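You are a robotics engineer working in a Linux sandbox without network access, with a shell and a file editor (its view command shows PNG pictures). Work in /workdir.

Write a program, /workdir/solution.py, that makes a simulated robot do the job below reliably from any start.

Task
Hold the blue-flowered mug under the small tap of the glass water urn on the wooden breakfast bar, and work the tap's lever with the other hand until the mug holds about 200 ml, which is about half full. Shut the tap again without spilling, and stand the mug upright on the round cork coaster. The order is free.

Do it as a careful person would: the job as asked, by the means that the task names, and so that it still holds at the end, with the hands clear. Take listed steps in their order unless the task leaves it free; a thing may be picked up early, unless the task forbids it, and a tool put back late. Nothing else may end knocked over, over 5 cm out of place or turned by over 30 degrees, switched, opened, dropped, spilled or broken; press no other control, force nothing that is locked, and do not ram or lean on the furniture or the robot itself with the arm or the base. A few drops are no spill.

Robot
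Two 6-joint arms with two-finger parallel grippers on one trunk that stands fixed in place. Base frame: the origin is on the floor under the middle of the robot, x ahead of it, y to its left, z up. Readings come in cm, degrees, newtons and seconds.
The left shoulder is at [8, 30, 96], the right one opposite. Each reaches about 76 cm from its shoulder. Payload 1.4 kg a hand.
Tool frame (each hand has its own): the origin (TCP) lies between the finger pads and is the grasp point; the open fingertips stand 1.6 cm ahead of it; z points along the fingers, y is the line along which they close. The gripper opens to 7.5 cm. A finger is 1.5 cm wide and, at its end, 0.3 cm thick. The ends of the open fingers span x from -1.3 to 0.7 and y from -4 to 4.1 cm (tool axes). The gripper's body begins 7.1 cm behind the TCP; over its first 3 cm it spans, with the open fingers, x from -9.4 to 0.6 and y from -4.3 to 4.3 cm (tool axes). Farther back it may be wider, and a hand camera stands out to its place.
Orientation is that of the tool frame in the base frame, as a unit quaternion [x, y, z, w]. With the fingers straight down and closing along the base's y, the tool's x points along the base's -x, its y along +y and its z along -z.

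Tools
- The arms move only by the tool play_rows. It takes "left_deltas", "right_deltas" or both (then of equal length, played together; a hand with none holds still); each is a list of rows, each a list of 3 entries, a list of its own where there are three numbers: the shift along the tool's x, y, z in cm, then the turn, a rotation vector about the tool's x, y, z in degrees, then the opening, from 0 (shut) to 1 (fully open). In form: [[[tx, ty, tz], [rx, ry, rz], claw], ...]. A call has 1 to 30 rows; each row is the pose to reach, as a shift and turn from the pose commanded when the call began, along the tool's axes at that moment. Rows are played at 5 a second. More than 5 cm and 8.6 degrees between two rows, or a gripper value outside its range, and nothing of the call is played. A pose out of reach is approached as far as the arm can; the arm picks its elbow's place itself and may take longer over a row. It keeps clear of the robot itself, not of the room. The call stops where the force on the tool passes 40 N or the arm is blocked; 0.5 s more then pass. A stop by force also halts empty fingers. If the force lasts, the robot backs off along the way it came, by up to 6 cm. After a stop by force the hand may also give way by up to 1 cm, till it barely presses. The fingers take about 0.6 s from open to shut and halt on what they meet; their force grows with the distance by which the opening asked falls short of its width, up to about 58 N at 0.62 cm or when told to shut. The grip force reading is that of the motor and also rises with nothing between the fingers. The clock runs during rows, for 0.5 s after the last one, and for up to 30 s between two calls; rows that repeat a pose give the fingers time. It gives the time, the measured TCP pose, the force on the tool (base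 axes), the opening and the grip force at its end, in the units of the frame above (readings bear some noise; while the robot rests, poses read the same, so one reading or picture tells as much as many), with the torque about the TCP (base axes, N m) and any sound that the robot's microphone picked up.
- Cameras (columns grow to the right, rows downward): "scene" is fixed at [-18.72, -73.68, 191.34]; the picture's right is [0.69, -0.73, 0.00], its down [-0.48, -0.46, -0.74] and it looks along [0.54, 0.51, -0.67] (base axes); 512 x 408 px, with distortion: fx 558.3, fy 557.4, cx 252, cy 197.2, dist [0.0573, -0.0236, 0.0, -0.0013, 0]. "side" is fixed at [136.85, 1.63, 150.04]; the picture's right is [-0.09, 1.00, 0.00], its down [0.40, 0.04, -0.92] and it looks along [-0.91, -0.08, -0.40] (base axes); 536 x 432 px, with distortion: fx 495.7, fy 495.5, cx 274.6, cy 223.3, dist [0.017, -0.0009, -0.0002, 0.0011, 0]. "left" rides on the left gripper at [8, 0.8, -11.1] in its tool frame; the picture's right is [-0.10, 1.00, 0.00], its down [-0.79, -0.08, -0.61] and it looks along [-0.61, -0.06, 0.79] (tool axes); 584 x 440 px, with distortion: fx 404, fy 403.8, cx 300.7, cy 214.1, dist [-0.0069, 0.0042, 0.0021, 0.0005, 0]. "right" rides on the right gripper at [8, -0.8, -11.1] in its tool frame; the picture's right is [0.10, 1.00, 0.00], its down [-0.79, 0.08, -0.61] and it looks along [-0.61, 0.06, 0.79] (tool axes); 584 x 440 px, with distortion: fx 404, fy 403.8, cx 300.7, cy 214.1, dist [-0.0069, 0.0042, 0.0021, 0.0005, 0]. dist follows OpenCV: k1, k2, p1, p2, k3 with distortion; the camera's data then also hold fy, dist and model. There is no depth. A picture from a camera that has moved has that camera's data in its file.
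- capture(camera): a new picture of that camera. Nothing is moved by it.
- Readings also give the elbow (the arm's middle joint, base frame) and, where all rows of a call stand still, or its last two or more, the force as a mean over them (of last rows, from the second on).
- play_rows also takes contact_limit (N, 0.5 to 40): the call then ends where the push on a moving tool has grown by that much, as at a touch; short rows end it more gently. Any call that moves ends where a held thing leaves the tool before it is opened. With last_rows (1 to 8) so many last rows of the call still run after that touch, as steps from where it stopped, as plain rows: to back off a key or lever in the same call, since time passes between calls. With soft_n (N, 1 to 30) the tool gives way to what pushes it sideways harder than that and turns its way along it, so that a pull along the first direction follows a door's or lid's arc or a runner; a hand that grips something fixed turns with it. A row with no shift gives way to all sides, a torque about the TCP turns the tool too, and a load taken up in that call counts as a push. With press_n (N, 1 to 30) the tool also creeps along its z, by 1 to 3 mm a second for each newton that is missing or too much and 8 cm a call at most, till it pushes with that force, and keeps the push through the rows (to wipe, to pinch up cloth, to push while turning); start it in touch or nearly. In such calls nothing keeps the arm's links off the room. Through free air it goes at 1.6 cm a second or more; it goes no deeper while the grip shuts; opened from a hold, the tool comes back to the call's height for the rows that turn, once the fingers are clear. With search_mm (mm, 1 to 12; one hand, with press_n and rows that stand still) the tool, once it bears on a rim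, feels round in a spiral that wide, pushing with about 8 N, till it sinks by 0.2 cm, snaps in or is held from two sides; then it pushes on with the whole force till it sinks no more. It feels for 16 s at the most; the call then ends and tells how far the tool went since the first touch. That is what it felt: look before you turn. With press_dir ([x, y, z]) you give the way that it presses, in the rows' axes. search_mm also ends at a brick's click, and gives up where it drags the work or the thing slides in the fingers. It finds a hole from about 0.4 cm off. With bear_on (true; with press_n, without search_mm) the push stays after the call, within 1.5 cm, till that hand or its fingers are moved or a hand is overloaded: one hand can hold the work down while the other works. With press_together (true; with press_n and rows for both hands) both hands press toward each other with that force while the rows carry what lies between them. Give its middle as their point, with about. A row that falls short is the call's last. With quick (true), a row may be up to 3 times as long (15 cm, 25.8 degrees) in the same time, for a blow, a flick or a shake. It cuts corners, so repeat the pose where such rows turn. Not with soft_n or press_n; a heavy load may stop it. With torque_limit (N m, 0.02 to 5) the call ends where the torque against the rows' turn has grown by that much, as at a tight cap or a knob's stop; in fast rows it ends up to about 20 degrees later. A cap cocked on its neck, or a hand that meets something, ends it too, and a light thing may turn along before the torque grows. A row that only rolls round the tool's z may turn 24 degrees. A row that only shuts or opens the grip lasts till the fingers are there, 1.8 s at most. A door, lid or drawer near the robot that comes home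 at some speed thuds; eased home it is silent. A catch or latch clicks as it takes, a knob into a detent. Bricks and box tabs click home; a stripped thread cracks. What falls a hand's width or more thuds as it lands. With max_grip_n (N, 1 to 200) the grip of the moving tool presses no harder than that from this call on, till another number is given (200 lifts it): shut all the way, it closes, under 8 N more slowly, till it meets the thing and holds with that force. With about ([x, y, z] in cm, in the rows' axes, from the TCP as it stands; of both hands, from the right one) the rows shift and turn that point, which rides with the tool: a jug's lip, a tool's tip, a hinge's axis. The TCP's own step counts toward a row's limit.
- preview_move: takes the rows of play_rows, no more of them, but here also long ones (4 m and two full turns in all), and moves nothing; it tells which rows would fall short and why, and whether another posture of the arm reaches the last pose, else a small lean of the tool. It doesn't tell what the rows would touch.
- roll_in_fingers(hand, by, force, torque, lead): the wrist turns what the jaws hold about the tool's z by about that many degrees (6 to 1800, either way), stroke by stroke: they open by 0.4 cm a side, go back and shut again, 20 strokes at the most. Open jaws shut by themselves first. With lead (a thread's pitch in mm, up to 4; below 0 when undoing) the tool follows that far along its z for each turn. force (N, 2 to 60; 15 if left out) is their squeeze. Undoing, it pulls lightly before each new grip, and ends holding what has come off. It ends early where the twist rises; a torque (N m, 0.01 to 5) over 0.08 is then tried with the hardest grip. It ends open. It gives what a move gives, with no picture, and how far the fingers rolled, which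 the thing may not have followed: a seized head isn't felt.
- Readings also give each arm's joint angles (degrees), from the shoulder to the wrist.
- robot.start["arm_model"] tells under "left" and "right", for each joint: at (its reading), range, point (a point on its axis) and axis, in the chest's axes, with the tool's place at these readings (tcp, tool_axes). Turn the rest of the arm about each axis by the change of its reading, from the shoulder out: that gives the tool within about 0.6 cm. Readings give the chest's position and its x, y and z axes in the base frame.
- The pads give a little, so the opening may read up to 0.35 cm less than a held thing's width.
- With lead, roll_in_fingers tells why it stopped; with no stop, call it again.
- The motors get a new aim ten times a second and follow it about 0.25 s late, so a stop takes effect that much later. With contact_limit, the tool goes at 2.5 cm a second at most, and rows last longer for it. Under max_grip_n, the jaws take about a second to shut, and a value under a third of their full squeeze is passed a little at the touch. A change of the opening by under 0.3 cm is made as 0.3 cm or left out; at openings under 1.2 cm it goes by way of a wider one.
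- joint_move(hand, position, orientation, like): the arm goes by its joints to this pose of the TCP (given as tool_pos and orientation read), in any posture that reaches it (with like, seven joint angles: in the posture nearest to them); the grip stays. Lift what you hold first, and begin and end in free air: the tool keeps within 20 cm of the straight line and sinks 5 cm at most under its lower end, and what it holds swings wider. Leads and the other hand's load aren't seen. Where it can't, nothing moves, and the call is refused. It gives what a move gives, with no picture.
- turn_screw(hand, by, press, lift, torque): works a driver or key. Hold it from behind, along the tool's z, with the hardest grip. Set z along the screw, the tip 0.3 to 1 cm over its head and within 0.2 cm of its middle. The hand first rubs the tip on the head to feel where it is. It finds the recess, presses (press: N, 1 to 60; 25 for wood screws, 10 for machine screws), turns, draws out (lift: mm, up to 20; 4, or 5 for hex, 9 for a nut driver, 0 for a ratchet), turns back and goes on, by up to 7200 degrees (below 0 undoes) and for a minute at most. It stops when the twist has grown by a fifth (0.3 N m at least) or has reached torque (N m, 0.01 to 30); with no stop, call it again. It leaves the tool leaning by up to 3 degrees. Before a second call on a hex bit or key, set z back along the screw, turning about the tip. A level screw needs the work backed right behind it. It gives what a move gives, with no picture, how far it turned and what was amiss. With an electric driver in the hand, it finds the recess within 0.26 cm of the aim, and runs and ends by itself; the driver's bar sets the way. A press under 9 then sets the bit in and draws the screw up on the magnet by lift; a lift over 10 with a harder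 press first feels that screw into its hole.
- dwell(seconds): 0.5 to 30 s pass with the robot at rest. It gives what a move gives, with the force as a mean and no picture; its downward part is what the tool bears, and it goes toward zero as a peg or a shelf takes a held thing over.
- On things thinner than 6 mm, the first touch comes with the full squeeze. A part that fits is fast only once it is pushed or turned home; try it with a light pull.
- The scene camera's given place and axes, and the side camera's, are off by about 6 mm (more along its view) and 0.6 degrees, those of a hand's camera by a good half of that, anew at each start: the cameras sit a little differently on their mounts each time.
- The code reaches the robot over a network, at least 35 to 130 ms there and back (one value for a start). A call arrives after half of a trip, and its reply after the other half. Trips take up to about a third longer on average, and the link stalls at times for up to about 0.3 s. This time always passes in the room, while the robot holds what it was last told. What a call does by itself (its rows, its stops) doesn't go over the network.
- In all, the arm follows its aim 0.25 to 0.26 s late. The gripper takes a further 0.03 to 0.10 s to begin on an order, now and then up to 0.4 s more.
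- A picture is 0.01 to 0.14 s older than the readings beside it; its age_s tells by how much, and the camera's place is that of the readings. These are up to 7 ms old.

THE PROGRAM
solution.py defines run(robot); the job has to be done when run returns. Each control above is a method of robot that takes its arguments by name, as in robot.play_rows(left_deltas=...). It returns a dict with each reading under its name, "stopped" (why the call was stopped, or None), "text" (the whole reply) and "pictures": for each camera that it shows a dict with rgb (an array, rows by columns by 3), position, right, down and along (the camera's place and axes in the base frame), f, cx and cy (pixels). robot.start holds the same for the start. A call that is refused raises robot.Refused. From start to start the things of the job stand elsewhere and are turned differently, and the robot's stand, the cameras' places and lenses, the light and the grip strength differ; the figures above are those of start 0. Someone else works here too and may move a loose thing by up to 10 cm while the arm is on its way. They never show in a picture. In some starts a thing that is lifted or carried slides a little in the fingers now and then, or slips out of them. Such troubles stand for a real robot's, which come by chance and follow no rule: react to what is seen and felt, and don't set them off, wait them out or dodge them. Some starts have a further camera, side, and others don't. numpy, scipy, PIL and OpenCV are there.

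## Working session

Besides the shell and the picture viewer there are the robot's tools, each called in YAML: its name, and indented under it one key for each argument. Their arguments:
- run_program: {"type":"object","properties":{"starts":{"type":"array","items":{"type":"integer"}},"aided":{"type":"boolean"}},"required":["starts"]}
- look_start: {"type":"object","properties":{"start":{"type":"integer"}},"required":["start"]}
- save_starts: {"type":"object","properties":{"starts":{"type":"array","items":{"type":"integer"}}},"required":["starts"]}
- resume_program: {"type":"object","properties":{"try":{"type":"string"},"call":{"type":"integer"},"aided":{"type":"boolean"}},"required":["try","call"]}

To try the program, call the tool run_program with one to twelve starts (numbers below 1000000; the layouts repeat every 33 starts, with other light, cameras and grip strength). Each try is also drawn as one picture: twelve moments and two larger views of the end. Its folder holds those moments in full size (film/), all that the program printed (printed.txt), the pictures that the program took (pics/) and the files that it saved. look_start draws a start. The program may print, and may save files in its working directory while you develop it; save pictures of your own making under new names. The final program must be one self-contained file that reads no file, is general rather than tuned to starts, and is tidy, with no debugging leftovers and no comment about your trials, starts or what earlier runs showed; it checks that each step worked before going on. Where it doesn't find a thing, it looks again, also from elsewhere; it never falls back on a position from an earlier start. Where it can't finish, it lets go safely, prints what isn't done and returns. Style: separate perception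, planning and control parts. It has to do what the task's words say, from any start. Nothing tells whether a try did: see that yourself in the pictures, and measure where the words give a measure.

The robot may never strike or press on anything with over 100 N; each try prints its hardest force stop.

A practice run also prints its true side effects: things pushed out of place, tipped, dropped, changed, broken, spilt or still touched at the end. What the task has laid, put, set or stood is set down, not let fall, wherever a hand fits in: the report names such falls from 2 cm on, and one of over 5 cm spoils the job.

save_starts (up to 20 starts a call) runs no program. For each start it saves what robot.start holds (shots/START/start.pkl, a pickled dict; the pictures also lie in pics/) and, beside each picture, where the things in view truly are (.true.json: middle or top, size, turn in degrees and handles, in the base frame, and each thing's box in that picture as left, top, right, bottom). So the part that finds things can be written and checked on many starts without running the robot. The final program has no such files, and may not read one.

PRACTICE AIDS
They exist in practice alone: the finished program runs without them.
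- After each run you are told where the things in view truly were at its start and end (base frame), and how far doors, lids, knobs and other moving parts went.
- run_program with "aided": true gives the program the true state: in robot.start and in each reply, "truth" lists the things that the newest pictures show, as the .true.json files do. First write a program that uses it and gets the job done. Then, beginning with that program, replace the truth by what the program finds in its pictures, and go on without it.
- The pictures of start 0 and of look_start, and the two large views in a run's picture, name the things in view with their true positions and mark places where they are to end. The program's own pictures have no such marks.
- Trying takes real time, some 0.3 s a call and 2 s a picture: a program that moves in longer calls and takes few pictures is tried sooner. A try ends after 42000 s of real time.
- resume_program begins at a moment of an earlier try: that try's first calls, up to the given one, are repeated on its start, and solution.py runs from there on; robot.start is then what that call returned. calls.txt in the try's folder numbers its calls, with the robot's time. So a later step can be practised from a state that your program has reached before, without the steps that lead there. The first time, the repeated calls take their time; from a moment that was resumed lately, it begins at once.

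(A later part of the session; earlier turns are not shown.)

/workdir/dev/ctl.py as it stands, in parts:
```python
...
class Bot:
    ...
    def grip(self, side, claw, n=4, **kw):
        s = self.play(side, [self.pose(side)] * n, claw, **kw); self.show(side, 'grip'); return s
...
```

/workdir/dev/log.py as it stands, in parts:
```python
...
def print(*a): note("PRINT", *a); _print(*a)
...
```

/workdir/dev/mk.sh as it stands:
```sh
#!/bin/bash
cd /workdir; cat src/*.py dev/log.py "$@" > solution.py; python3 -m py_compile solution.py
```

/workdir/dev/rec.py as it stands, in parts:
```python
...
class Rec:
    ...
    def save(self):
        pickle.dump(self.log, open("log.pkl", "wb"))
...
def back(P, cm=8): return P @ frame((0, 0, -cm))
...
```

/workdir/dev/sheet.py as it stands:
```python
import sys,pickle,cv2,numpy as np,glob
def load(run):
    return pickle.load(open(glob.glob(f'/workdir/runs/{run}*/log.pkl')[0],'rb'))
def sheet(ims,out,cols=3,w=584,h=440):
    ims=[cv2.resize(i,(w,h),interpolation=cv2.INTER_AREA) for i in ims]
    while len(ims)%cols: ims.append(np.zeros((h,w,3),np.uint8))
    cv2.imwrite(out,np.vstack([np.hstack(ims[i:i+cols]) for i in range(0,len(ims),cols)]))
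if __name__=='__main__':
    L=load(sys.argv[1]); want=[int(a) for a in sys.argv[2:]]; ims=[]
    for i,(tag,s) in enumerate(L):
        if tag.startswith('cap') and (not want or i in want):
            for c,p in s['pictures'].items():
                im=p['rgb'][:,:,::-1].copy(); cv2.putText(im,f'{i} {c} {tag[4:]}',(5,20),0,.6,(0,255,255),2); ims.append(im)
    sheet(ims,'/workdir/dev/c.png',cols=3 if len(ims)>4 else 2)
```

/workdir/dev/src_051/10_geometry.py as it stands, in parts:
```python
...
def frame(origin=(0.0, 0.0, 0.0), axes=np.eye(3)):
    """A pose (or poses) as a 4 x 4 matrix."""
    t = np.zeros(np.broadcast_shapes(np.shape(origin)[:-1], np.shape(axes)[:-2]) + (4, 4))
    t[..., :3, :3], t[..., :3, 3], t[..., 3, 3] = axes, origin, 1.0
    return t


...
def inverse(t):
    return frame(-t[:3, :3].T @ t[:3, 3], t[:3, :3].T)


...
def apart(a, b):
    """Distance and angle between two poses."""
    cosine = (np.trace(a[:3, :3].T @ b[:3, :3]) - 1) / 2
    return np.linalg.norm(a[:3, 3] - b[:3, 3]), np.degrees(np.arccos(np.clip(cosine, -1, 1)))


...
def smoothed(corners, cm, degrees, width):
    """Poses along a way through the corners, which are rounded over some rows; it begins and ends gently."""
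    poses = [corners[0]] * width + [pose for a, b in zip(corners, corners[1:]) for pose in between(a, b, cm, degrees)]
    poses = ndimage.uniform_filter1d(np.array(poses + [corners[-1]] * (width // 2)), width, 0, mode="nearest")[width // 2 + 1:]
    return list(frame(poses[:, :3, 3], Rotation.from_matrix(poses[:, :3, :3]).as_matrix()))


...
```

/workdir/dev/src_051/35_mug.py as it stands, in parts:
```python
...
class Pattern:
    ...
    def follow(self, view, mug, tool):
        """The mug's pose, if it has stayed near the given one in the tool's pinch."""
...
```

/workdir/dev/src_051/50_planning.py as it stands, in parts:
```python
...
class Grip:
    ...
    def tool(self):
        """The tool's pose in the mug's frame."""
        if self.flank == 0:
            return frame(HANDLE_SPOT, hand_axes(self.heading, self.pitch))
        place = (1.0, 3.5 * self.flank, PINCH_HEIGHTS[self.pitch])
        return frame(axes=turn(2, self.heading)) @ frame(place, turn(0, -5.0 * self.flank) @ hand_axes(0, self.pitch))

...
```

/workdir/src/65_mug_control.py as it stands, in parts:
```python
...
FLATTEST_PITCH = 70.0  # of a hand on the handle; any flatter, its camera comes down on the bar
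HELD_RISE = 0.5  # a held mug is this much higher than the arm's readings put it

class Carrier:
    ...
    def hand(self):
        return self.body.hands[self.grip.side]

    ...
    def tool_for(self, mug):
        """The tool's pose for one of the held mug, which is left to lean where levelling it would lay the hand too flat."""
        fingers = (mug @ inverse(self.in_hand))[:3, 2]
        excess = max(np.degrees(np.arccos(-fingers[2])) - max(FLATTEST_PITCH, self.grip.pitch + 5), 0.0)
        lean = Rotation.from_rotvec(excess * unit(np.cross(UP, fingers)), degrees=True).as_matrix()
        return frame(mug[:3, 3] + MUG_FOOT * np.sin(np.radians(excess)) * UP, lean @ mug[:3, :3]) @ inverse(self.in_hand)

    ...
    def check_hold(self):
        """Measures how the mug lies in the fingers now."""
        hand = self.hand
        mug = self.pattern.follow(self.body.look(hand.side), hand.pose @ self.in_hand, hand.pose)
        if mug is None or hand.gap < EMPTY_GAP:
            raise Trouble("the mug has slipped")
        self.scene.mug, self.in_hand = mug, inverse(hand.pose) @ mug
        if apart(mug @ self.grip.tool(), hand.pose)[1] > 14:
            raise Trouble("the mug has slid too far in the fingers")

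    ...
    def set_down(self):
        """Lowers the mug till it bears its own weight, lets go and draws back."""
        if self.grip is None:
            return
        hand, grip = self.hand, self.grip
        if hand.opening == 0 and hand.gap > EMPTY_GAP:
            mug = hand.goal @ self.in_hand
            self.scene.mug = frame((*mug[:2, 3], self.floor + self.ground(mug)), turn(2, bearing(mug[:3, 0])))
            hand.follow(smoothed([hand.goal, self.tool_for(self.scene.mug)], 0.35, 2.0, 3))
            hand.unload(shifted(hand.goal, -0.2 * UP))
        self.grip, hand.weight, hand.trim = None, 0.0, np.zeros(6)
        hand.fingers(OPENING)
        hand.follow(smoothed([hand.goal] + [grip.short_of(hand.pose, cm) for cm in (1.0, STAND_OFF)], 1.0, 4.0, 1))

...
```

```bash
cd /workdir && python3 - <<'E'
import re
p='src/65_mug_control.py'; s=open(p).read()
s=s.replace('''HELD_RISE = 0.5 ''','''SLIDING_PITCH = 72.0  # of the fingers against the mug; any flatter, the handle slides on by itself
HELD_RISE = 0.5 ''')
s=s.replace('''        if apart(mug @ self.grip.tool(), hand.pose)[1] > 14:
            raise''','''        sliding = self.grip.flank == 0 and np.degrees(np.arccos(-self.in_hand[2, 2])) > SLIDING_PITCH
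        if sliding or apart(mug @ self.grip.tool(), hand.pose)[1] > 14:
            raise''')
s=s.replace('''        """Lowers the mug till it bears its own weight, lets go and draws back."""''','''        """Lowers the mug till it stands flat and bears its own weight, lets go and draws back."""''')
s=s.replace('''            hand.follow(smoothed([hand.goal, self.tool_for(self.scene.mug)], 0.35, 2.0, 3))
''','''            touching = self.tool_for(self.scene.mug)
            righted = frame((self.scene.mug @ inverse(self.in_hand))[:3, 3], touching[:3, :3])
            hand.follow(smoothed([hand.goal, touching, righted], 0.35, 2.0, 3))
''')
open(p,'w').write(s)
E
grep -n "def smoothed" -A16 src/10_geometry.py; grep -n "def between" -A10 src/10_geometry.py; grep -n "MUG_FOOT" src/35_mug.py | head -3; grep -h "check_hold" runs/049*/out.txt | grep -o "in hand.*" | head -5; cat dev/mocks.sh; ls dev | tr '\n' ' '
```

```text
118:def smoothed(corners, cm, degrees, width):
119-    """Poses along a way through the corners, which are rounded over some rows; it begins and ends gently."""
120-    poses = [corners[0]] * width + [pose for a, b in zip(corners, corners[1:]) for pose in between(a, b, cm, degrees)]
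121-    poses = ndimage.uniform_filter1d(np.array(poses + [corners[-1]] * (width // 2)), width, 0, mode="nearest")[width // 2 + 1:]
122-    return list(frame(poses[:, :3, 3], Rotation.from_matrix(poses[:, :3, :3]).as_matrix()))
123-
124-
125-def hand_axes(heading, pitch, roll=0.0):
126-    """Tool axes; pitch 0 is fingers down and 90 is level along the heading."""
127-    return turn(2, heading) @ turn(1, 180.0 - pitch) @ turn(2, roll)
128-
129-
130-class Arm:
131-    """Kinematics of one arm: yaw, shoulder, elbow, wrist pitch, wrist swing and roll."""
132-
133-    STIFFNESS = np.array([140.0, 140.0, 140.0, 17.5, 17.5, 17.5])  # N cm per degree
134-    WIDEST_SWING = 82.0  # at 90 the wrist's other two joints line up
109:def between(a, b, cm, degrees):
110-    """Evenly spaced poses after a, up to b."""
111-    far, angle = apart(a, b)
112-    n = int(np.ceil(max(far / cm, angle / degrees, 1e-6)))
113-    swing = rotvec(a[:3, :3].T @ b[:3, :3])
114-    return [frame(a[:3, 3] + (b - a)[:3, 3] * s, a[:3, :3] @ Rotation.from_rotvec(swing * s, degrees=True).as_matrix())
115-            for s in np.arange(1, n + 1) / n]
116-
117-
118-def smoothed(corners, cm, degrees, width):
119-    """Poses along a way through the corners, which are rounded over some rows; it begins and ends gently."""
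8:MUG_HEIGHT, MUG_FOOT, MUG_RIM, MUG_WALL, MUG_FLOOR = 10.0, 3.08, 4.22, 0.25, 0.65
13:    return MUG_FOOT + (MUG_RIM - MUG_FOOT) * height / MUG_HEIGHT
18:    return carry(pose, np.vstack([MUG_FOOT * around, MUG_RIM * around + MUG_HEIGHT * UP]))
in hand [-0.52 -0.21 -0.3 ] [-1.01  1.83 -0.84]
in hand [-0.49 -0.27 -0.31] [-1.31  1.77 -1.37]
in hand [-0.44 -0.29 -0.33] [-1.3   1.68 -2.15]
in hand [-0.14 -0.19  0.01] [-0.43 -0.02 -0.07]
in hand [-0.09 -0.22 -0.03] [-0.44 -0.34  0.12]
#!/bin/bash
# mocks.sh flags... : run all layouts in two halves, show only the odd ones
cd /workdir/dev; K=$(python3 -c "import pickle;print(*sorted(pickle.load(open('scenes.pkl','rb'))))"); A=$(echo $K | tr ' ' '\n' | awk 'NR%2'); B=$(echo $K | tr ' ' '\n' | awk 'NR%2==0')
OMP_NUM_THREADS=1 python3 mock.py $A "$@" > m1.txt 2>&1 & OMP_NUM_THREADS=1 python3 mock.py $B "$@" > m2.txt 2>&1; wait
cat m1.txt m2.txt | grep -v "^The mug stands\|held thing left\|not where it was" | uniq | awk '/^[0-9]+ [0-9]+s/ { if (odd || /\(/) print; else { s=$1":"; for(i=11;i<=NF && $i !~ /{/;i++) s=s $i; all=all " " s }; odd=0; next } { print; odd=1 } END { print all }' | cut -c1-600
a.txt b.txt ba.py ba_004_start0.pkl ba_004_start24.pkl ba_004_start31.pkl c.png cache cal_004_start0.pkl cal_004_start24.pkl cal_004_start31.pkl cmp.py cmp.sh cmp_042.txt cmp_new.txt cmp_old.txt ctl.py diag.py e1.py e10.py e11.py e11p.py e12.py e13.py e14.py e2.py e20.py e21.py e22.py e23.py e3.py e4.py e5.py e5a.py e6.py e7.py e7a.py e8.py e8a.py e9.py final.sh geo.py jr.py kin.py layouts.pkl lib.py log.py m1.txt m2.txt m_before.txt m_scene_0.png m_scene_12.png m_scene_24.png m_side_0.png m_side_12.png m_side_24.png mk.sh mkres.py mm.txt mock.py mocks.sh mont.py ms.txt o.sh o2.sh raw.py rec.py res.py scenes.pkl sh.py sheet.py solution_037.py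 solution_050.py solution_051.py solution_before_tidy.py src_037 src_042 src_047 src_049 src_051 src_before_031 src_before_032 src_before_033 summ.py summ2.py t1.py t10.py t11.py t12.py t13.py t14.py t15.py t16.py t17.py t18.py t19.py t2.py t20.py t21.py t22.py t23.py t24.py t25.py t26.py t27.py t28.py t29.py t3.py t30.py t31.py t32.py t33.py t4.py t40.py t41.py t42.py t43.py t44.py t45.py t46.py t47.py t5.py t50.py t51.py t52.py t53.py t54.py t55.py t56.py t57.py t58.py t59.py t6.py t60.py t61.pkl t61.py t62.py t63.py t64.py t64_0.pkl t64_1.pkl t65.py t66.py t67.py t7.py t70.py t71.py t71_0.pkl t71_1.pkl t72.py t73.pkl t73.py t74.py t74_0.pkl t74_1.pkl t75.py t76.py t8.py t80.py t81.py t82.py t83.py t84.py t85.py t86.py t87.py t88.py t89.py t9.py t90.py t91.py t92.py t93.py t94.py tally.py zoomw.py 
```

```bash
cd /workdir && sed -e 's/^VARIANTS = .*/SLIDING_PITCH = 100.0\nVARIANTS = [(7.15, 6.9, 75), (7.15, 6.6, 65), (7.15, 6.6, 75), (6.8, 6.9, 75), (7.45, 6.9, 75), (7.45, 6.6, 65), (6.8, 6.6, 65), (7.15, 6.9, 55), (7.15, 6.6, 55), (7.15, 6.9, 45)] + [(7.15, 7.7, 75), (7.15, 7.25, 75), (7.15, 7.7, 70)] * 2/' dev/e23.py > dev/e24.py && cat dev/e24.py | head -12 && python3 dev/mkres.py 049_start269 139 e24.py && wc solution.py
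```

```text
POINT = [7.15, 7.25]
_tool = Grip.tool
def _t(self):
    return frame((POINT[0], 0.0, POINT[1]), hand_axes(self.heading, self.pitch)) if self.flank == 0 else _tool(self)
Grip.tool = _t
within_reach = lambda arm, grip, mug, furniture: grip
SLIDING_PITCH = 100.0
VARIANTS = [(7.15, 6.9, 75), (7.15, 6.6, 65), (7.15, 6.6, 75), (6.8, 6.9, 75), (7.45, 6.9, 75), (7.45, 6.6, 65), (6.8, 6.6, 65), (7.15, 6.9, 55), (7.15, 6.6, 55), (7.15, 6.9, 45)] + [(7.15, 7.7, 75), (7.15, 7.25, 75), (7.15, 7.7, 70)] * 2


  1991  11856 101466 solution.py
```

resume_program:
  try: "049_start269"
  call: 139
  aided: true

```text
start 269: the program crashed; ended at 370 s after 62 calls; force stops 0; side effects: mug tipped; spilled 197 ml or g; something was spilt; picture: runs/053_start269/film.png
truly, at the start (base frame, cm): floral mug middle [59.8, -17.2, 100.0], turned 97.0 degrees; cork coaster middle [55.4, 21.9, 95.3], turned -172.0 degrees; water filter urn tap middle [49.0, 1.0, 113.1], turned to 0.0 degrees (shut 0.0, open 80.0)
truly, at the end (base frame, cm): floral mug middle [50.6, 11.5, 97.9], turned -152.0 degrees; cork coaster middle [55.5, 22.3, 95.3], turned -172.0 degrees; water filter urn tap middle [49.0, 1.1, 113.1], turned to 0.0 degrees (shut 0.0, open 80.0)
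truly, parts that move: water filter urn tap turns from 0 (shut) to 80 (open) degrees: 0 at the start, 0 to 34.9 on the way, 0 at the end
RESULT 7.15 6.9 75 0.83 [array([ 0.56, -0.01, -1.13]), -7.0, 'the mug has slipped']
Traceback (most recent call last):
  File "solution.py", line 1989, in go
    c.sight("left", handle=True)
    ~~~~~~~^^^^^^^^^^^^^^^^^^^^^
  File "solution.py", line 1914, in g
    out = f(self, *a, **k)
  File "solution.py", line 1547, in sight
    raise Trouble("the mug is not where it was")
<run_path>.Trouble: the mug is not where it was

During handling of the above exception, another exception occurred:

Traceback (most recent call last):
  File "solution.py", line 1941, in run
    _run(r)
    ~~~~^^^
  File "solution.py", line 1959, in _run
    go(robot, body)
    ~~^^^^^^^^^^^^^
  File "solution.py", line 1991, in go
    body.rest("left"); c.find_mug_again()
                       ~~~~~~~~~~~~~~~~^^
  File "solution.py", line 1914, in g
    out = f(self, *a, **k)
  File "solution.py", line 1696, in find_mug_again
    self.scene.mug = search(self.body, find_mug, carry(self.scene.mug, (0, 0, 5)), SIDES)
                     ~~~~~~^^^^^^^^^^^^^^^^^^^^^^^^^^^^^^^^^^^^^^^^^^^^^^^^^^^^^^^^^^^^^^
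  File "solution.py", line 1489, in search
    raise Trouble("a thing is not to be seen on the bar")
<run_path>.Trouble: a thing is not to be seen on the bar
```

```bash
cd /workdir && cp dev/solution_051.py solution.py; cut -c1-230 runs/053_start269/out.txt | head -70; ls runs/053_start269/pics | head -60
```

```text
  #0 [0.0] __init__ None
#1 [249.4] find_mug_again
  #3 [253.7] look left TRUE mug [54.51 21.49 95.7 ] yaw 135.0 tilt 0 lever -0.0
  #6 [262.8] look right TRUE mug [54.51 21.49 95.7 ] yaw 135.0 tilt 0 lever -0.0
  #8 [267.2] look scene TRUE mug [54.51 21.49 95.7 ] yaw 135.0 tilt 0 lever -0.0
  #9 [267.2] look side TRUE mug [54.51 21.49 95.7 ] yaw 135.0 tilt 0 lever -0.0
   find_mug 4.36
   fit_mug 4 [ 0.   -0.01 -0.33 -0.2   1.29] 0.62 317 0.98 181.0
   fit_mug ['left'] [ 0.   -0.   -0.08  0.06  0.14] 0.8 84 1.0 48.0
   fit_mug ['right'] [ 0.   -0.   -0.15 -0.21  0.21] 0.8 85 1.0 48.0
   fit_mug ['scene'] [ 0.    0.   -0.58 -0.78 -0.04] 0.93 88 1.0 48.0
   fit_mug ['side'] [ 0.   -0.   -0.67 -0.6  -0.09] 0.81 62 0.93 43.0
   handle 136.0 0.6 -0.36
#9 [267.2] pick_up Grip(side='left', pitch=75, flank=0, heading=180.0)
  #11 [270.4] look left TRUE mug [54.51 21.49 95.7 ] yaw 135.0 tilt 0 lever -0.0
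   fit_mug ['left'] [-0.   -0.    0.38 -0.61 -0.91] 0.68 56 1.0 41.0
  #12 [270.4] look scene TRUE mug [54.51 21.49 95.7 ] yaw 135.0 tilt 0 lever -0.0
  #13 [270.4] look side TRUE mug [54.51 21.49 95.7 ] yaw 135.0 tilt 0 lever -0.0
   fit_mug ['left'] [-0.   -0.    0.29 -0.04 -0.08] 0.75 55 1.0 40.0
   fit_mug ['scene'] [ 0.   -0.   -0.19  0.92 -0.04] 0.92 88 1.0 48.0
   fit_mug ['side'] [-0.   -0.    0.56  0.49  0.07] 0.78 62 0.96 43.0
   handle -1.0 0.71 -0.18
  #13 [270.4] sight [54.53 22.13 95.22] yaw 135 tilt 0.0
  #16 [274.5] reach left err [-0.02  0.03  0.07] 0.3 trim [ 0.26 -0.33 -0.1   0.37 -0.15  0.22]
  #17 [274.5] look left TRUE mug [54.51 21.49 95.7 ] yaw 135.0 tilt 0 lever -0.0
   fit_mug ['left'] [-0.    0.    0.   -0.31 -0.14] 0.71 50 1.0 44.0
  #17 [274.5] sight [54.75 22.35 95.08] yaw 135 tilt 0.0
  #18 [276.4] reach left err [-0.1  -0.01  0.05] 0.5 trim [ 0.26 -0.33 -0.1   0.37 -0.15  0.22]
  #19 [277.8] fingers left 0.0 gap 0.82 F [-0.3, 0.6, -0.1] off [ 0.08 -0.02  0.2 ]
  #20 [277.8] look left TRUE mug [54.49 21.56 95.7 ] yaw 134.0 tilt 0 lever -0.0
   fit_mug ['left'] [-0.    0.   -0.3   0.09 -0.01] 0.78 53 1.0 45.0
  #21 [279.9] reach left err [-0.15 -0.02 -0.19] 1.1 trim [ 0.26 -0.33 -0.1   0.37 -0.15  0.22]
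  #22 [279.9] look left TRUE mug [54.31 21.79 96.4 ] yaw 135.0 tilt 9 lever -0.0
   pattern [-1.16  6.79 -0.45  0.04  0.01  0.13] 0.94 913
  #22 [279.9] check_hold [54.13 22.76 95.3 ] yaw 137 tilt 7.5 floor 94.38 in hand [ 0.56 -0.01 -1.13] [ 0.02 -6.95  1.18]
#22 [279.9] carry_along
  #24 [282.7] look left TRUE mug [56.73 19.71 97.6 ] yaw 140.0 tilt 35 lever -0.0
   pattern [ 0.09  1.91 -0.17  0.07  0.05  0.05] 0.04 913
PRINT RESULT 7.15 6.9 75 0.83 [array([ 0.56, -0.01, -1.13]), -7.0, 'the mug has slipped']
#24 [282.7] set_down
  #27 [288.1] fingers left 4.4 gap 4.4 F [-0.6, 1.4, 1.7] off [-0.09 -0.29 -0.12]
  #29 [290.6] look left TRUE mug [52.37 12.44 92.9 ] yaw -152.0 tilt 83 lever 0.0
   fit_mug ['left'] [-0.   -0.    0.33  1.45 -0.04] 0.31 53 0.33 37.0
#30 [293.4] find_mug_again
  #32 [297.8] look left TRUE mug [52.37 12.44 92.9 ] yaw -152.0 tilt 83 lever 0.0
  #35 [306.9] look right TRUE mug [52.37 12.44 92.9 ] yaw -152.0 tilt 83 lever 0.0
  #37 [311.8] look scene TRUE mug [52.37 12.44 92.9 ] yaw -152.0 tilt 83 lever 0.0
  #38 [311.8] look side TRUE mug [52.37 12.44 92.9 ] yaw -152.0 tilt 83 lever 0.0
   find_mug 3.19
   fit_mug 4 [0.   0.   0.16 0.32 0.37] 0.26 328 0.79 183.0
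  #40 [316.2] look left TRUE mug [52.37 12.44 92.9 ] yaw -152.0 tilt 83 lever 0.0
  #43 [325.6] look right TRUE mug [52.37 12.44 92.9 ] yaw -152.0 tilt 83 lever 0.0
  #45 [330.8] look scene TRUE mug [52.37 12.44 92.9 ] yaw -152.0 tilt 83 lever 0.0
  #46 [330.8] look side TRUE mug [52.37 12.44 92.9 ] yaw -152.0 tilt 83 lever 0.0
   find_mug 2.99
   fit_mug 4 [-0.    0.    0.2  -0.15  0.13] 0.31 310 0.87 174.0
   fit_mug ['left'] [-0.   -0.    1.04  0.68 -0.01] 0.42 63 1.0 43.0
   fit_mug ['right'] [-0.   -0.    0.05  0.01 -0.07] 0.37 76 1.0 39.0
   fit_mug ['scene'] [ 0.    0.   -0.41  0.2   0.02] 0.42 88 0.76 48.0
   fit_mug ['side'] [-0.   -0.   -0.88  0.4   0.03] 0.3 88 0.66 48.0
   handle -104.0 0.01 0.0
  #48 [335.3] look left TRUE mug [52.37 12.44 92.9 ] yaw -152.0 tilt 83 lever 0.0
  #51 [345.6] look right TRUE mug [52.37 12.44 92.9 ] yaw -152.0 tilt 83 lever 0.0
  #53 [352.0] look scene TRUE mug [52.37 12.44 92.9 ] yaw -152.0 tilt 83 lever 0.0
  #54 [352.0] look side TRUE mug [52.37 12.44 92.9 ] yaw -152.0 tilt 83 lever 0.0
   find_mug 2.84
   fit_mug 4 [ 0.    0.   -0.03 -0.28  0.02] 0.31 305 0.89 163.0
   fit_mug ['left'] [-0.   -0.    1.7   0.15 -0.22] 0.47 64 1.0 39.0
   fit_mug ['right'] [-0.   -0.    0.28  0.26  0.04] 0.24 76 0.97 37.0
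   fit_mug ['scene'] [ 0.    0.   -0.21  0.36  0.04] 0.41 88 0.77 48.0
169_left.json
169_left.png
172_right.json
172_right.png
175_scene.json
175_scene.png
176_side.json
176_side.png
178_left.json
178_left.png
179_scene.json
179_scene.png
180_side.json
180_side.png
184_left.json
184_left.png
187_left.json
187_left.png
189_left.json
189_left.png
191_left.json
191_left.png
197_left.json
197_left.png
200_left.json
200_left.png
204_right.json
204_right.png
206_scene.json
206_scene.png
207_side.json
207_side.png
209_left.json
209_left.png
212_right.json
212_right.png
215_scene.json
215_scene.png
216_side.json
216_side.png
218_left.json
218_left.png
221_right.json
221_right.png
224_scene.json
224_scene.png
225_side.json
225_side.png
227_left.json
227_left.png
230_right.json
230_right.png
232_scene.json
232_scene.png
233_side.json
233_side.png
```

View /workdir/runs/053_start269/film.png

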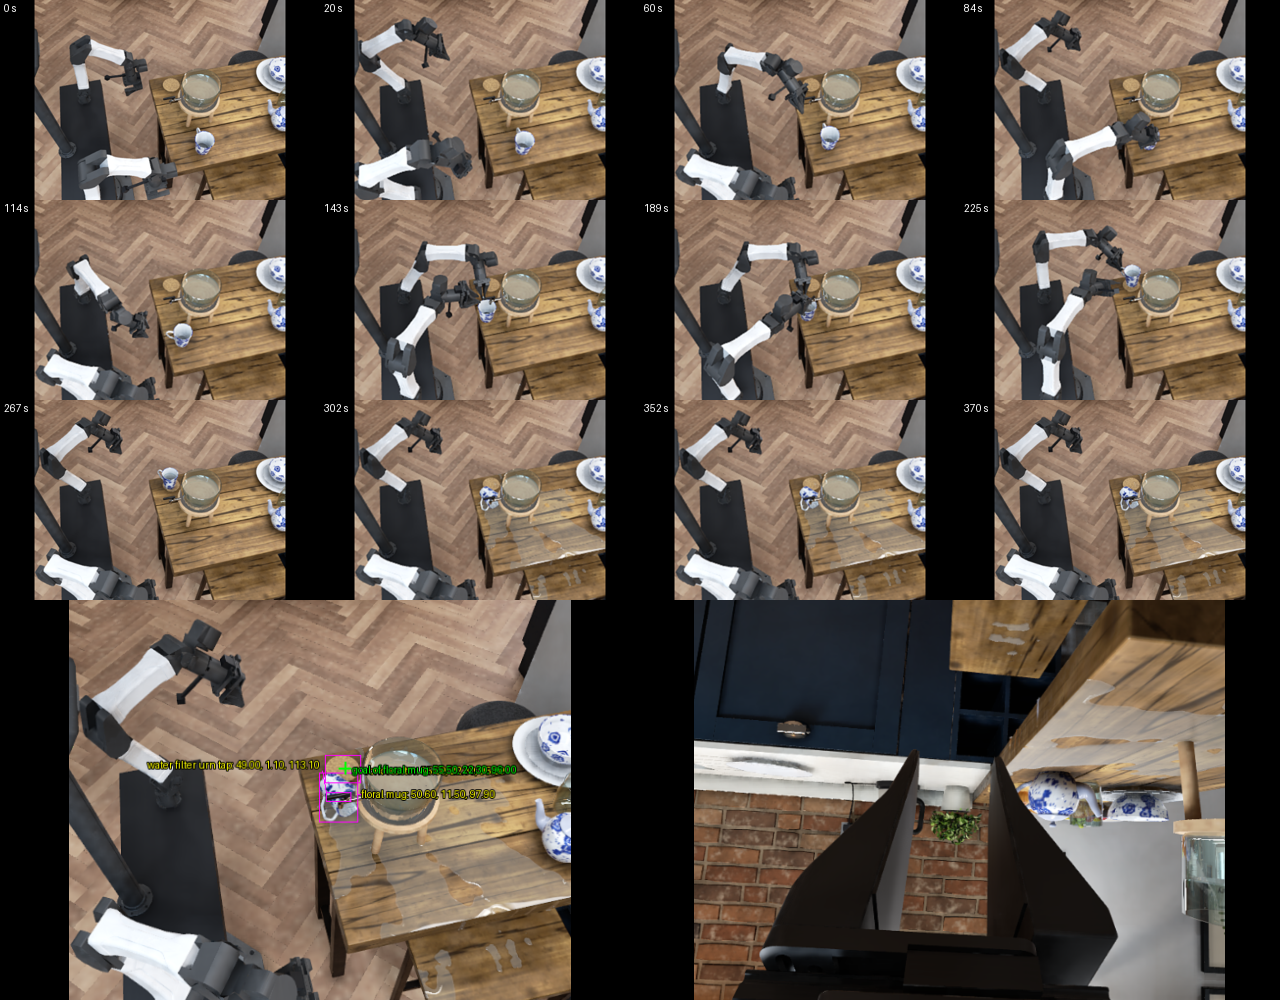

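```bash
cd /workdir && cat src/35_mug.py; python3 - <<'E'
import pickle,numpy as np
L=pickle.load(open('runs/053_start269/log.pkl','rb'))
for i in range(19,30):
    t,s=L[i]
    print(i,t,s.get('clock'),s.get('left_tool_pos'),s.get('left_contact_force'),s.get('left_ft_torque'),s.get('left_finger_gap'),[ (k,v) for k,v in s.items() if 'sound' in k or 'hear' in k], len(s['_kw'].get('left_deltas',[])))
E
```

```text
# =====================================================================
# Perception: the mug and the water in it
# =====================================================================

# The mug's frame has its origin in the middle of the foot and x towards the handle.
MUG_HEIGHT, MUG_FOOT, MUG_RIM, MUG_WALL, MUG_FLOOR = 10.0, 3.08, 4.22, 0.25, 0.65
HANDLE = np.array([(4.3, 0, 8.7), (5.9, 0, 9.15), (7.1, 0, 8.6), (7.75, 0, 7.2), (6.4, 0, 4.1), (3.8, 0, 2.5)])


def mug_radius(height):
    return MUG_FOOT + (MUG_RIM - MUG_FOOT) * height / MUG_HEIGHT


def mug_hull(pose):
    around = level(np.arange(0, 360, 15))
    return carry(pose, np.vstack([MUG_FOOT * around, MUG_RIM * around + MUG_HEIGHT * UP]))


def mug_outline(pose, view):
    """The silhouette of the mug's body."""
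    eye = carry(inverse(pose), view.eye)
    facing = bearing(eye)
    half = np.degrees(np.arccos(np.clip(mug_radius(eye[2]) / np.hypot(*eye[:2]), -1, 1)))
    arc = np.linspace(-0.95, 0.95, 20)
    flanks = [Edges.line(MUG_FOOT * out, MUG_RIM * out + MUG_HEIGHT * UP, out, 24)
              for out in level(facing + half * np.array([-1, 1]))]
    foot = Edges.ring(MUG_FOOT, 0.1, facing + arc * half)
    rim = Edges.ring(MUG_RIM, MUG_HEIGHT - 0.1, facing + (180 + arc * (180 - half) if eye[2] > MUG_HEIGHT else arc * half))
    return Edges.join(flanks + [replace(foot, out=foot.out - 2 * UP), replace(rim, out=rim.out + 3 * UP)]).moved(pose)


def mug_edge(drop):
    return (np.maximum(drop("china"), 0) + np.abs(drop("blue"))) / 0.6 + np.maximum(-drop("green"), 0) / 0.5


def fit_mug(views, pose, tilt=0.1, shifts=(1.0,), height=0.4, strict=False):
    """The mug's pose, if it is near the given one; its handle's bearing is left as it is.

    The best of the fits with each of the shifts as their spread counts.
    A strict fit does not put up with a mug that only overlaps the outline.
    """
    def placed(x):
        return pose @ frame(5 * UP) @ nudge((x[0], x[1], 0, *x[2:])) @ frame(-5 * UP)

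    fits = [fit_outline(views, lambda x, view: mug_outline(placed(x), view), mug_edge,
                        (tilt, tilt, shift, shift, height), (2, 3, 4)) for shift in shifts]
    x, share, seen = max(fits, key=lambda fit: fit[1] * fit[2])
    inside = carry(placed(x), 0.8 * mug_hull(frame()) * (1, 1, 0) + np.linspace(1, 9.8, 48)[:, None] * UP)
    china, shown = np.concatenate([view.values("china", inside) for view in views], 1)
    filled = np.minimum(china / 0.4, 1).sum() / max(shown.sum(), 1)
    note("   fit_mug", [v.name for v in views] if len(views) < 4 else len(views), x, round(share, 2), seen, round(filled, 2), shown.sum())
    return placed(x) if seen >= 20 and filled > (0.92 if strict else 0.85) and share > (0.44 if strict else 0.25) else None


def fit_mug_afar(view, pose):
    """The mug's pose for a camera that may differ by some centimetres from the arm that told the given one."""
    return fit_mug([view], pose, tilt=2.0, shifts=(1.3, 2.0, 2.6), height=1.3, strict=True)


def mug_scores(view, places):
    """How much a view looks like the blue and white mug standing at each of the places."""
    toward = unit((view.eye - places) * (1, 1, 0))[..., None, :]
    across = np.cross(toward, UP)
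    heights, offsets = (a.reshape(-1, 1) for a in np.meshgrid([1.5, 3.5, 5.5, 7.5, 9.0], [-0.65, 0.0, 0.65]))
    inside = places[..., None, :] + heights * UP + mug_radius(heights) * (offsets * across + 0.6 * toward)
    heights, offsets = (a.reshape(-1, 1) for a in np.meshgrid([0.5, 3.0, 5.5, 8.0], [-1.35, 1.35]))
    outside = places[..., None, :] + np.concatenate([heights * UP + mug_radius(heights) * offsets * across,
                                                     5.0 * toward + np.array([[-1.5], [1.5]]) * across], -2)
    china, shown = view.values("china", inside)
    beside, clear = view.values("china", outside)
    flowers = np.minimum(view.values("flowers", inside)[0].mean(-1) / 0.1, 1)
    return 2 * (china - 0.8 * shown).mean(-1) + (0.6 * clear - beside).mean(-1) + 0.4 * flowers


def handle_scores(view, pose, bearings):
    """How much a view shows a handle at each of the bearings, which are counted from the pose's x."""
    line = np.vstack([np.linspace(a, b, 5, endpoint=False) for a, b in zip(HANDLE, HANDLE[1:])])
    points = carry(pose, line @ np.swapaxes(turn(2, bearings), 1, 2))
    across = unit(np.cross(np.gradient(points, axis=1), points - view.eye))
    middle, shown = view.values("china", points)
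    beside_body = middle - 0.4 - 0.3 * sum(view.values("china", points + s * across)[0] for s in (-0.75, 0.75))
    light = [view.values("light", points + s * across)[0] for s in (-0.6, -0.15, 0.15, 0.6)]
    ridge = np.clip(np.minimum(light[1] - light[0], light[2] - light[3]) / 0.3, -0.3, 1) - view.values("flowers", points)[0]
    in_front = (points - pose[:3, 3]) @ unit((view.eye - pose[:3, 3]) * (1, 1, 0)) > 3
    over_body = sample(view.shadow(mug_hull(pose)).astype(np.float32), view.project(points)) > 0.5
    return (shown * np.where(over_body, 0.4 * in_front * ridge, beside_body)).mean(1)


def with_handle(views, pose, trust=0.0):
    """The mug's pose turned to where the views show its handle; trust is how much its present bearing counts."""
    bearings = np.arange(-180.0, 180.0)
    votes = trust * np.exp(-0.5 * (bearings / 15) ** 2)
    for view in views:
        own = fit_mug([view], pose)
        if own is not None:
            votes += ndimage.maximum_filter1d(handle_scores(view, own, bearings), 7, mode="wrap")
    votes = ndimage.gaussian_filter1d(votes, 3.0, mode="wrap")
    best = bearings[votes.argmax()]
    note("   handle", best, votes.max().round(2), votes[np.abs(wrap(bearings - best)) > 25].max().round(2))
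    sure = votes.max() > votes[np.abs(wrap(bearings - best)) > 25].max() + 0.12
    return pose @ frame(axes=turn(2, best)) if sure else None


def find_mug(views, bar):
    """The pose of the mug, wherever it stands on the bar."""
    places = bar.sheet(1.0, 42.0) + 0.3 * UP
    scores = sum(mug_scores(view, places) for view in views)
    note("   find_mug", scores.max().round(2))
    pose = fit_mug(views, frame(places.reshape(-1, 3)[scores.argmax()]), shifts=(1.5,)) if scores.max() > 0.7 else None
    return None if pose is None else with_handle(views, pose)


class Pattern:
    """The flowers on the near side of the mug, by which its slides in the fingers are followed."""

    SPREAD = np.array([4.0, 6.0, 4.0, 0.3, 0.2, 0.3])

    def __init__(self, view, mug):
        heights = np.arange(0.8, 9.7, 0.25)[:, None, None]
        out = level(bearing(carry(inverse(mug), view.eye)) + np.arange(-60, 61, 4.0))
        points = mug_radius(heights) * out + heights * UP
        pixels, shown = view.locate(carry(mug, points))
        self.points, self.tones = points[shown], sample(cv2.GaussianBlur(view.flowers, (0, 0), 4), pixels[shown])

    def follow(self, view, mug, tool):
        """The mug's pose, if it has stayed near the given one in the tool's pinch."""
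        image = cv2.GaussianBlur(view.flowers, (0, 0), 4)

        def placed(x):
            return tool @ nudge(x * self.SPREAD) @ inverse(tool) @ mug

        def tones(x):
            return sample(image, view.project(carry(placed(x), self.points)))

        x = least_squares(lambda x: np.r_[3 * (tones(x) - self.tones), x], np.zeros(6), loss="soft_l1", max_nfev=30).x
        alike = np.corrcoef(tones(x), self.tones)[0, 1]
        note("   pattern", x * self.SPREAD, round(alike, 2), len(self.points))
        return placed(x) if alike > 0.5 else None


def volume_at(height):
    """What the mug holds when the water stands at a height over its foot."""
    a, b = mug_radius(MUG_FLOOR) - 0.6 * MUG_WALL, mug_radius(height) - 0.6 * MUG_WALL
    return np.pi / 3 * (height - MUG_FLOOR) * (a * a + a * b + b * b)


def water_in(view, pose):
    """The volume of water, from the dark, greenish line that its surface draws round the far inner wall."""
    eye = carry(inverse(pose), view.eye)
    heights = np.arange(1.5, 9.6, 0.05)
    out = level(bearing(eye) + 180 + np.linspace(-75, 75, 61))
    z = (heights[:, None] - (mug_radius(heights)[:, None] - MUG_WALL) * (out @ pose[2, :3]))[..., None]
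    rings = (mug_radius(z) - MUG_WALL) * out + z * UP
    at_rim = rings + (eye - rings) * (MUG_HEIGHT - z) / (eye[2] - z)
    light, shown = view.values("light", carry(pose, rings))
    green = view.values("green", carry(pose, rings))[0]
    shown &= np.hypot(at_rim[..., 0], at_rim[..., 1]) < MUG_RIM - MUG_WALL - 0.2
    line = light[10:] + light[:-10] - 2 * light[5:-5] + 2 * (green[4:-6] - green[10:])
    shown = shown[10:] & shown[5:-5] & shown[:-10]
    strength = np.array([np.median(row[ok]) if ok.sum() >= 12 else 0.0 for row, ok in zip(line, shown)])
    clear = (strength == ndimage.maximum_filter1d(strength, 21)) & (strength > max(0.08, 0.55 * strength.max()))
    note("   water", [(round(h, 2), round(s, 2)) for h, s in zip(heights[5:-5].tolist(), strength.tolist()) if s > 0.04 and s == strength[np.abs(heights[5:-5] - h) < 0.5].max()], "lowest", heights[5:-5][shown.sum(1) >= 12][:1])
    return float(volume_at(heights[5:-5][clear][-1] + 0.1)) if clear.any() else None
19 play_rows 277.8 [49.29, 27.31, 101.75] [-0.3, 0.6, -0.1] [-0.08, 0.04, 0.02] 0.82 [] 2
20 cap: None None None None None [] 0
21 play_rows 279.9 [49.22, 27.23, 103.33] [-1.0, 0.0, -6.6] [0.17, 0.27, 0.07] 0.83 [] 7
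22 cap: None None None None None [] 0
23 play_rows 282.7 [52.69, 23.41, 106.21] [-2.3, 0.9, -3.2] [0.07, 0.22, -0.08] 0.82 [] 10
24 cap: None None None None None [] 0
25 play_rows 285.2 [52.74, 23.33, 106.1] [-0.1, -0.9, 2.8] [-0.01, 0.15, 0.01] 0.82 [] 9
26 play_rows 286.9 [52.72, 23.14, 105.93] [-3.0, 1.4, 6.5] [-0.11, 0.01, -0.04] 0.82 [] 6
27 play_rows 288.1 [51.94, 23.35, 101.4] [-0.6, 1.4, 1.7] [-0.04, -0.03, -0.06] 4.4 [] 2
28 play_rows 290.6 [45.19, 29.25, 103.65] [3.0, -0.7, 0.5] [0.0, 0.0, 0.04] 4.4 [] 10
29 cap: None None None None None [] 0
```

```bash
cd /workdir && python3 - <<'E'
from PIL import Image
ims=[Image.open(f'runs/053_start269/pics/{n}_left.png') for n in (187,189,191,197)]
W,H=ims[0].size
o=Image.new('RGB',(2*W,2*H))
for k,im in enumerate(ims): o.paste(im,((k%2)*W,(k//2)*H))
o.save('dev/c.png')
E
sed -n 1,200p dev/mock.py
```

```text
exec(open('/workdir/dev/lib.py').read())
import traceback
S=pickle.load(open('/workdir/dev/scenes.pkl','rb'))
Arm.friction=lambda s,q: np.zeros(6); Arm.STIFFNESS=np.full(6,1e9)
class Mock:
    class Refused(Exception): pass
    def __init__(s,k,slip=None,move=None):
        name,bp,u,c,m=S[k]; s.start=pickle.load(open(f'/workdir/shots/{k}/start.pkl','rb')); m=m.copy(); m[2,3]=u[2,3]; c=c.copy(); c[2]=u[2,3]+.7
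        s.w=Scene(Bar(bp),u,c,m); s.rig=Rig(s.start); s.T={x:read_pose(s.start,x) for x in SIDES}; s.gap={x:7.5 for x in SIDES}
        s.clock=0; s.held=None; s.lever=None; s.angle=0; s.water=0; s.n=0; s.pics=0; s.worst={}; s.grips=[]; s.slip=slip; s.move=move; s.carried=0
    def reading(s,why=None):
        r=dict(clock=s.clock,stopped=why)
        for x in SIDES: r[x+'_tool_pos']=s.T[x][:3,3]; r[x+'_orientation']=Rotation.from_matrix(s.T[x][:3,:3]).as_quat(); r[x+'_finger_gap']=s.gap[x]; r[x+'_ft_torque']=[0,0,.6]
        return r
    def tick(s,dt): s.clock+=dt; s.water+=0.3*max(0,s.angle-3)*dt
    def low(s,key,v):
        if v<s.worst.get(key,(99,))[0]: s.worst[key]=(round(float(v),1),s.n)
    def play_rows(s,**kw):
        s.n+=1; T0=dict(s.T); rows={k.split('_')[0]:v for k,v in kw.items()}
        for i in range(len(next(iter(rows.values())))):
            for x,r in rows.items():
                T=T0[x]@nudge(np.r_[r[i][1],r[i][0]]); f,a=apart(T,s.T[x]); assert f<=5 and a<=8.6 and len(r)<=30; s.T[x]=T; g=r[i][2]*7.5
                if g==0 and s.gap[x]>1:
                    p=carry(inverse(s.w.mug),T[:3,3]); q=carry(inverse(s.w.urn),T[:3,3]); s.gap[x]=0
                    if np.linalg.norm(p-HANDLE_SPOT)<1:
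                        sk=wrap(bearing(T[:3,2])-bearing(-s.w.mug[:3,0])); s.w.mug=s.w.mug@frame((HANDLE_SPOT[0],0,0),turn(2,sk))@frame((-HANDLE_SPOT[0],0,0)); s.sk=round(sk+getattr(s,'turned',0)); s.turned=0
                    else: s.sk=0
                    if np.linalg.norm(p-HANDLE_SPOT)<1 or (abs(np.hypot(*p[:2])-3.7)<.6 and 7.2<p[2]<10.2): s.held=(x,inverse(T)@s.w.mug); s.gap[x]=.7; s.grips.append(x[0]+('H' if p[0]>5 else 'R')+(str(s.sk) if s.sk else ''))
                    elif np.linalg.norm(q-(3.3,0,18.4))<1.5: s.lever=x; s.gap[x]=.78
                elif g>0:
                    s.gap[x]=g
                    if g<2 and np.linalg.norm(carry(inverse(s.w.mug),T[:3,3])-HANDLE_SPOT)<1.2:
                        d=wrap(bearing(T[:3,3]-s.w.mug[:3,3])-bearing(s.w.mug[:3,0])); s.w.mug=s.w.mug@frame(axes=turn(2,d)); s.turned=getattr(s,'turned',0)+d
                    if s.held and s.held[0]==x: s.held=None; s.drop()
                    if s.lever==x: s.lever=None
                if s.held and s.held[0]==x:
                    s.w.mug=T@s.held[1]; s.carried+=1; s.low('inset',s.w.bar.inset(s.w.mug[:3,3])); s.low('mug-urn',s.w.from_furniture(s.w.mug[:3,3]+9*UP)-4.2 if np.linalg.norm(carry(inverse(s.w.urn),s.w.mug[:3,3])-FILL_SPOT)>4 else 9)
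                    if s.carried==s.slip or s.water>s.wslip:
                        s.wslip=1e9; s.w.mug=s.w.mug@frame(s.jit[:3],turn(2,s.jit[3]))
                    if s.carried==s.slip or s.wslip==1e9:
                        s.wslip=2e9
                        s.held=None; s.gap[x]=0; s.drop(); return s.reading('the held thing left the tool')
                if s.lever==x: s.angle=max(0,wrap(bearing(T[:3,2])-bearing(-s.w.urn[:3,0])))
                if s.move is not None and s.surveyed and np.linalg.norm(T[:3,3]-s.w.mug[:3,3]-5*UP)<14: s.w.mug=shifted(s.w.mug,s.move); s.move=None
            B={x:s.rig.arms[x].balls(s.rig.arms[x].joints(s.T[x]),s.gap[x]) for x in SIDES}
            for x in rows:
                c,r=B[x]; s.low('furn',(s.w.from_furniture(c)-r).min()); s.low('arms',(from_balls(*B[other(x)])(c)-r).min()); s.low('slack',s.rig.arms[x].slack(s.rig.arms[x].joints(s.T[x])))
                s.low('tap',(s.w.from_tap(c)-r)[6 if np.linalg.norm(carry(inverse(s.w.urn),s.T[x][:3,3])-(3.3,0,18.4))<6 else 0:].min())
                s.low('mug',(s.w.from_mug(c)-r)[6 if np.linalg.norm(s.T[x][:3,3]-s.w.mug[:3,3]-8*UP)<10 else 0:].min())
            s.tick(.2)
        s.tick(.6); return s.reading()
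    def drop(s):
        m=s.w.mug; s.w.mug=frame((*m[:2,3],s.w.urn[2,3]+.7*(np.linalg.norm((m[:3,3]-s.w.coaster)[:2])<5)),turn(2,bearing(m[:3,0])))
    def capture(s,camera):
        s.pics+=1; p=dict(s.start['pictures'][camera]); p['rgb']=p['rgb'][:16,:16]
        if camera in SIDES:
            C=s.T[camera]@s.rig.seats[camera]; p.update(position=C[:3,3],right=C[:3,0],down=C[:3,1],along=C[:3,2])
        return dict(pictures={camera:p})
def survey(body):
    raise_hands(body); tour(body,FIRST_TOUR); w=M.w; body.scene=Scene(w.bar,w.urn,w.coaster.copy(),w.mug.copy()); M.surveyed=True
def fit_mug(v,pose,**k): return M.w.mug.copy() if apart(pose,M.w.mug)[0]<3 else None
with_handle=lambda v,pose,trust=0: M.w.mug.copy()
find_mug=lambda v,bar: M.w.mug.copy()
fit_urn=lambda v,pose,**k: M.w.urn
lever_angle=lambda v,u: M.angle*(M.angle>3)
water_in=lambda v,p: M.water if M.water>35 else None
fit_coaster=lambda v,p,s=0: M.w.coaster.copy() if np.linalg.norm((p-M.w.coaster)[:2])<3 else None
find_coaster=lambda v,bar: M.w.coaster.copy()
find_urn=lambda v,bar: M.w.urn
class Pattern:
    def __init__(s,v,m): pass
    def follow(s,v,m,t): return M.w.mug.copy() if apart(m,M.w.mug)[0]<1 else None
args=[a for a in sys.argv[1:] if a[0]!='-']; VERBOSE[0]='-v' in sys.argv; rng=np.random.default_rng(len(sys.argv))
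for k in [int(a) for a in args] or sorted(S):
    M=Mock(k); M.surveyed=False; t0=time.time()
    rng=np.random.default_rng([k,int(os.environ.get('SEED',0))])
    M.wslip=40 if '-t' in sys.argv else 185 if '-u' in sys.argv else 2e9; M.jit=rng.uniform(-1,1,4)*(1.2,1.2,0,float(os.environ.get('JY',8)))
    if '-s' in sys.argv: M.slip=int(rng.integers(10,170))
    if '-m' in sys.argv:
        while True:
            d=rng.uniform(6,10)*level(rng.uniform(0,360)); p=M.w.mug[:3,3]+d
            if M.w.bar.inset(p)>4 and M.w.from_furniture(p+20*UP)>8: M.move=d; break
    try: run(M)
    except Exception: traceback.print_exc()
    print(k,f'{M.clock:.0f}s calls {M.n} pics {M.pics} water {M.water:.0f} off {np.linalg.norm((M.w.mug[:3,3]-M.w.coaster)[:2]):.1f}',' '.join(M.grips),{a:(b if b[0]<1 else b[0]) for a,b in M.worst.items()},f'{time.time()-t0:.0f}')
```

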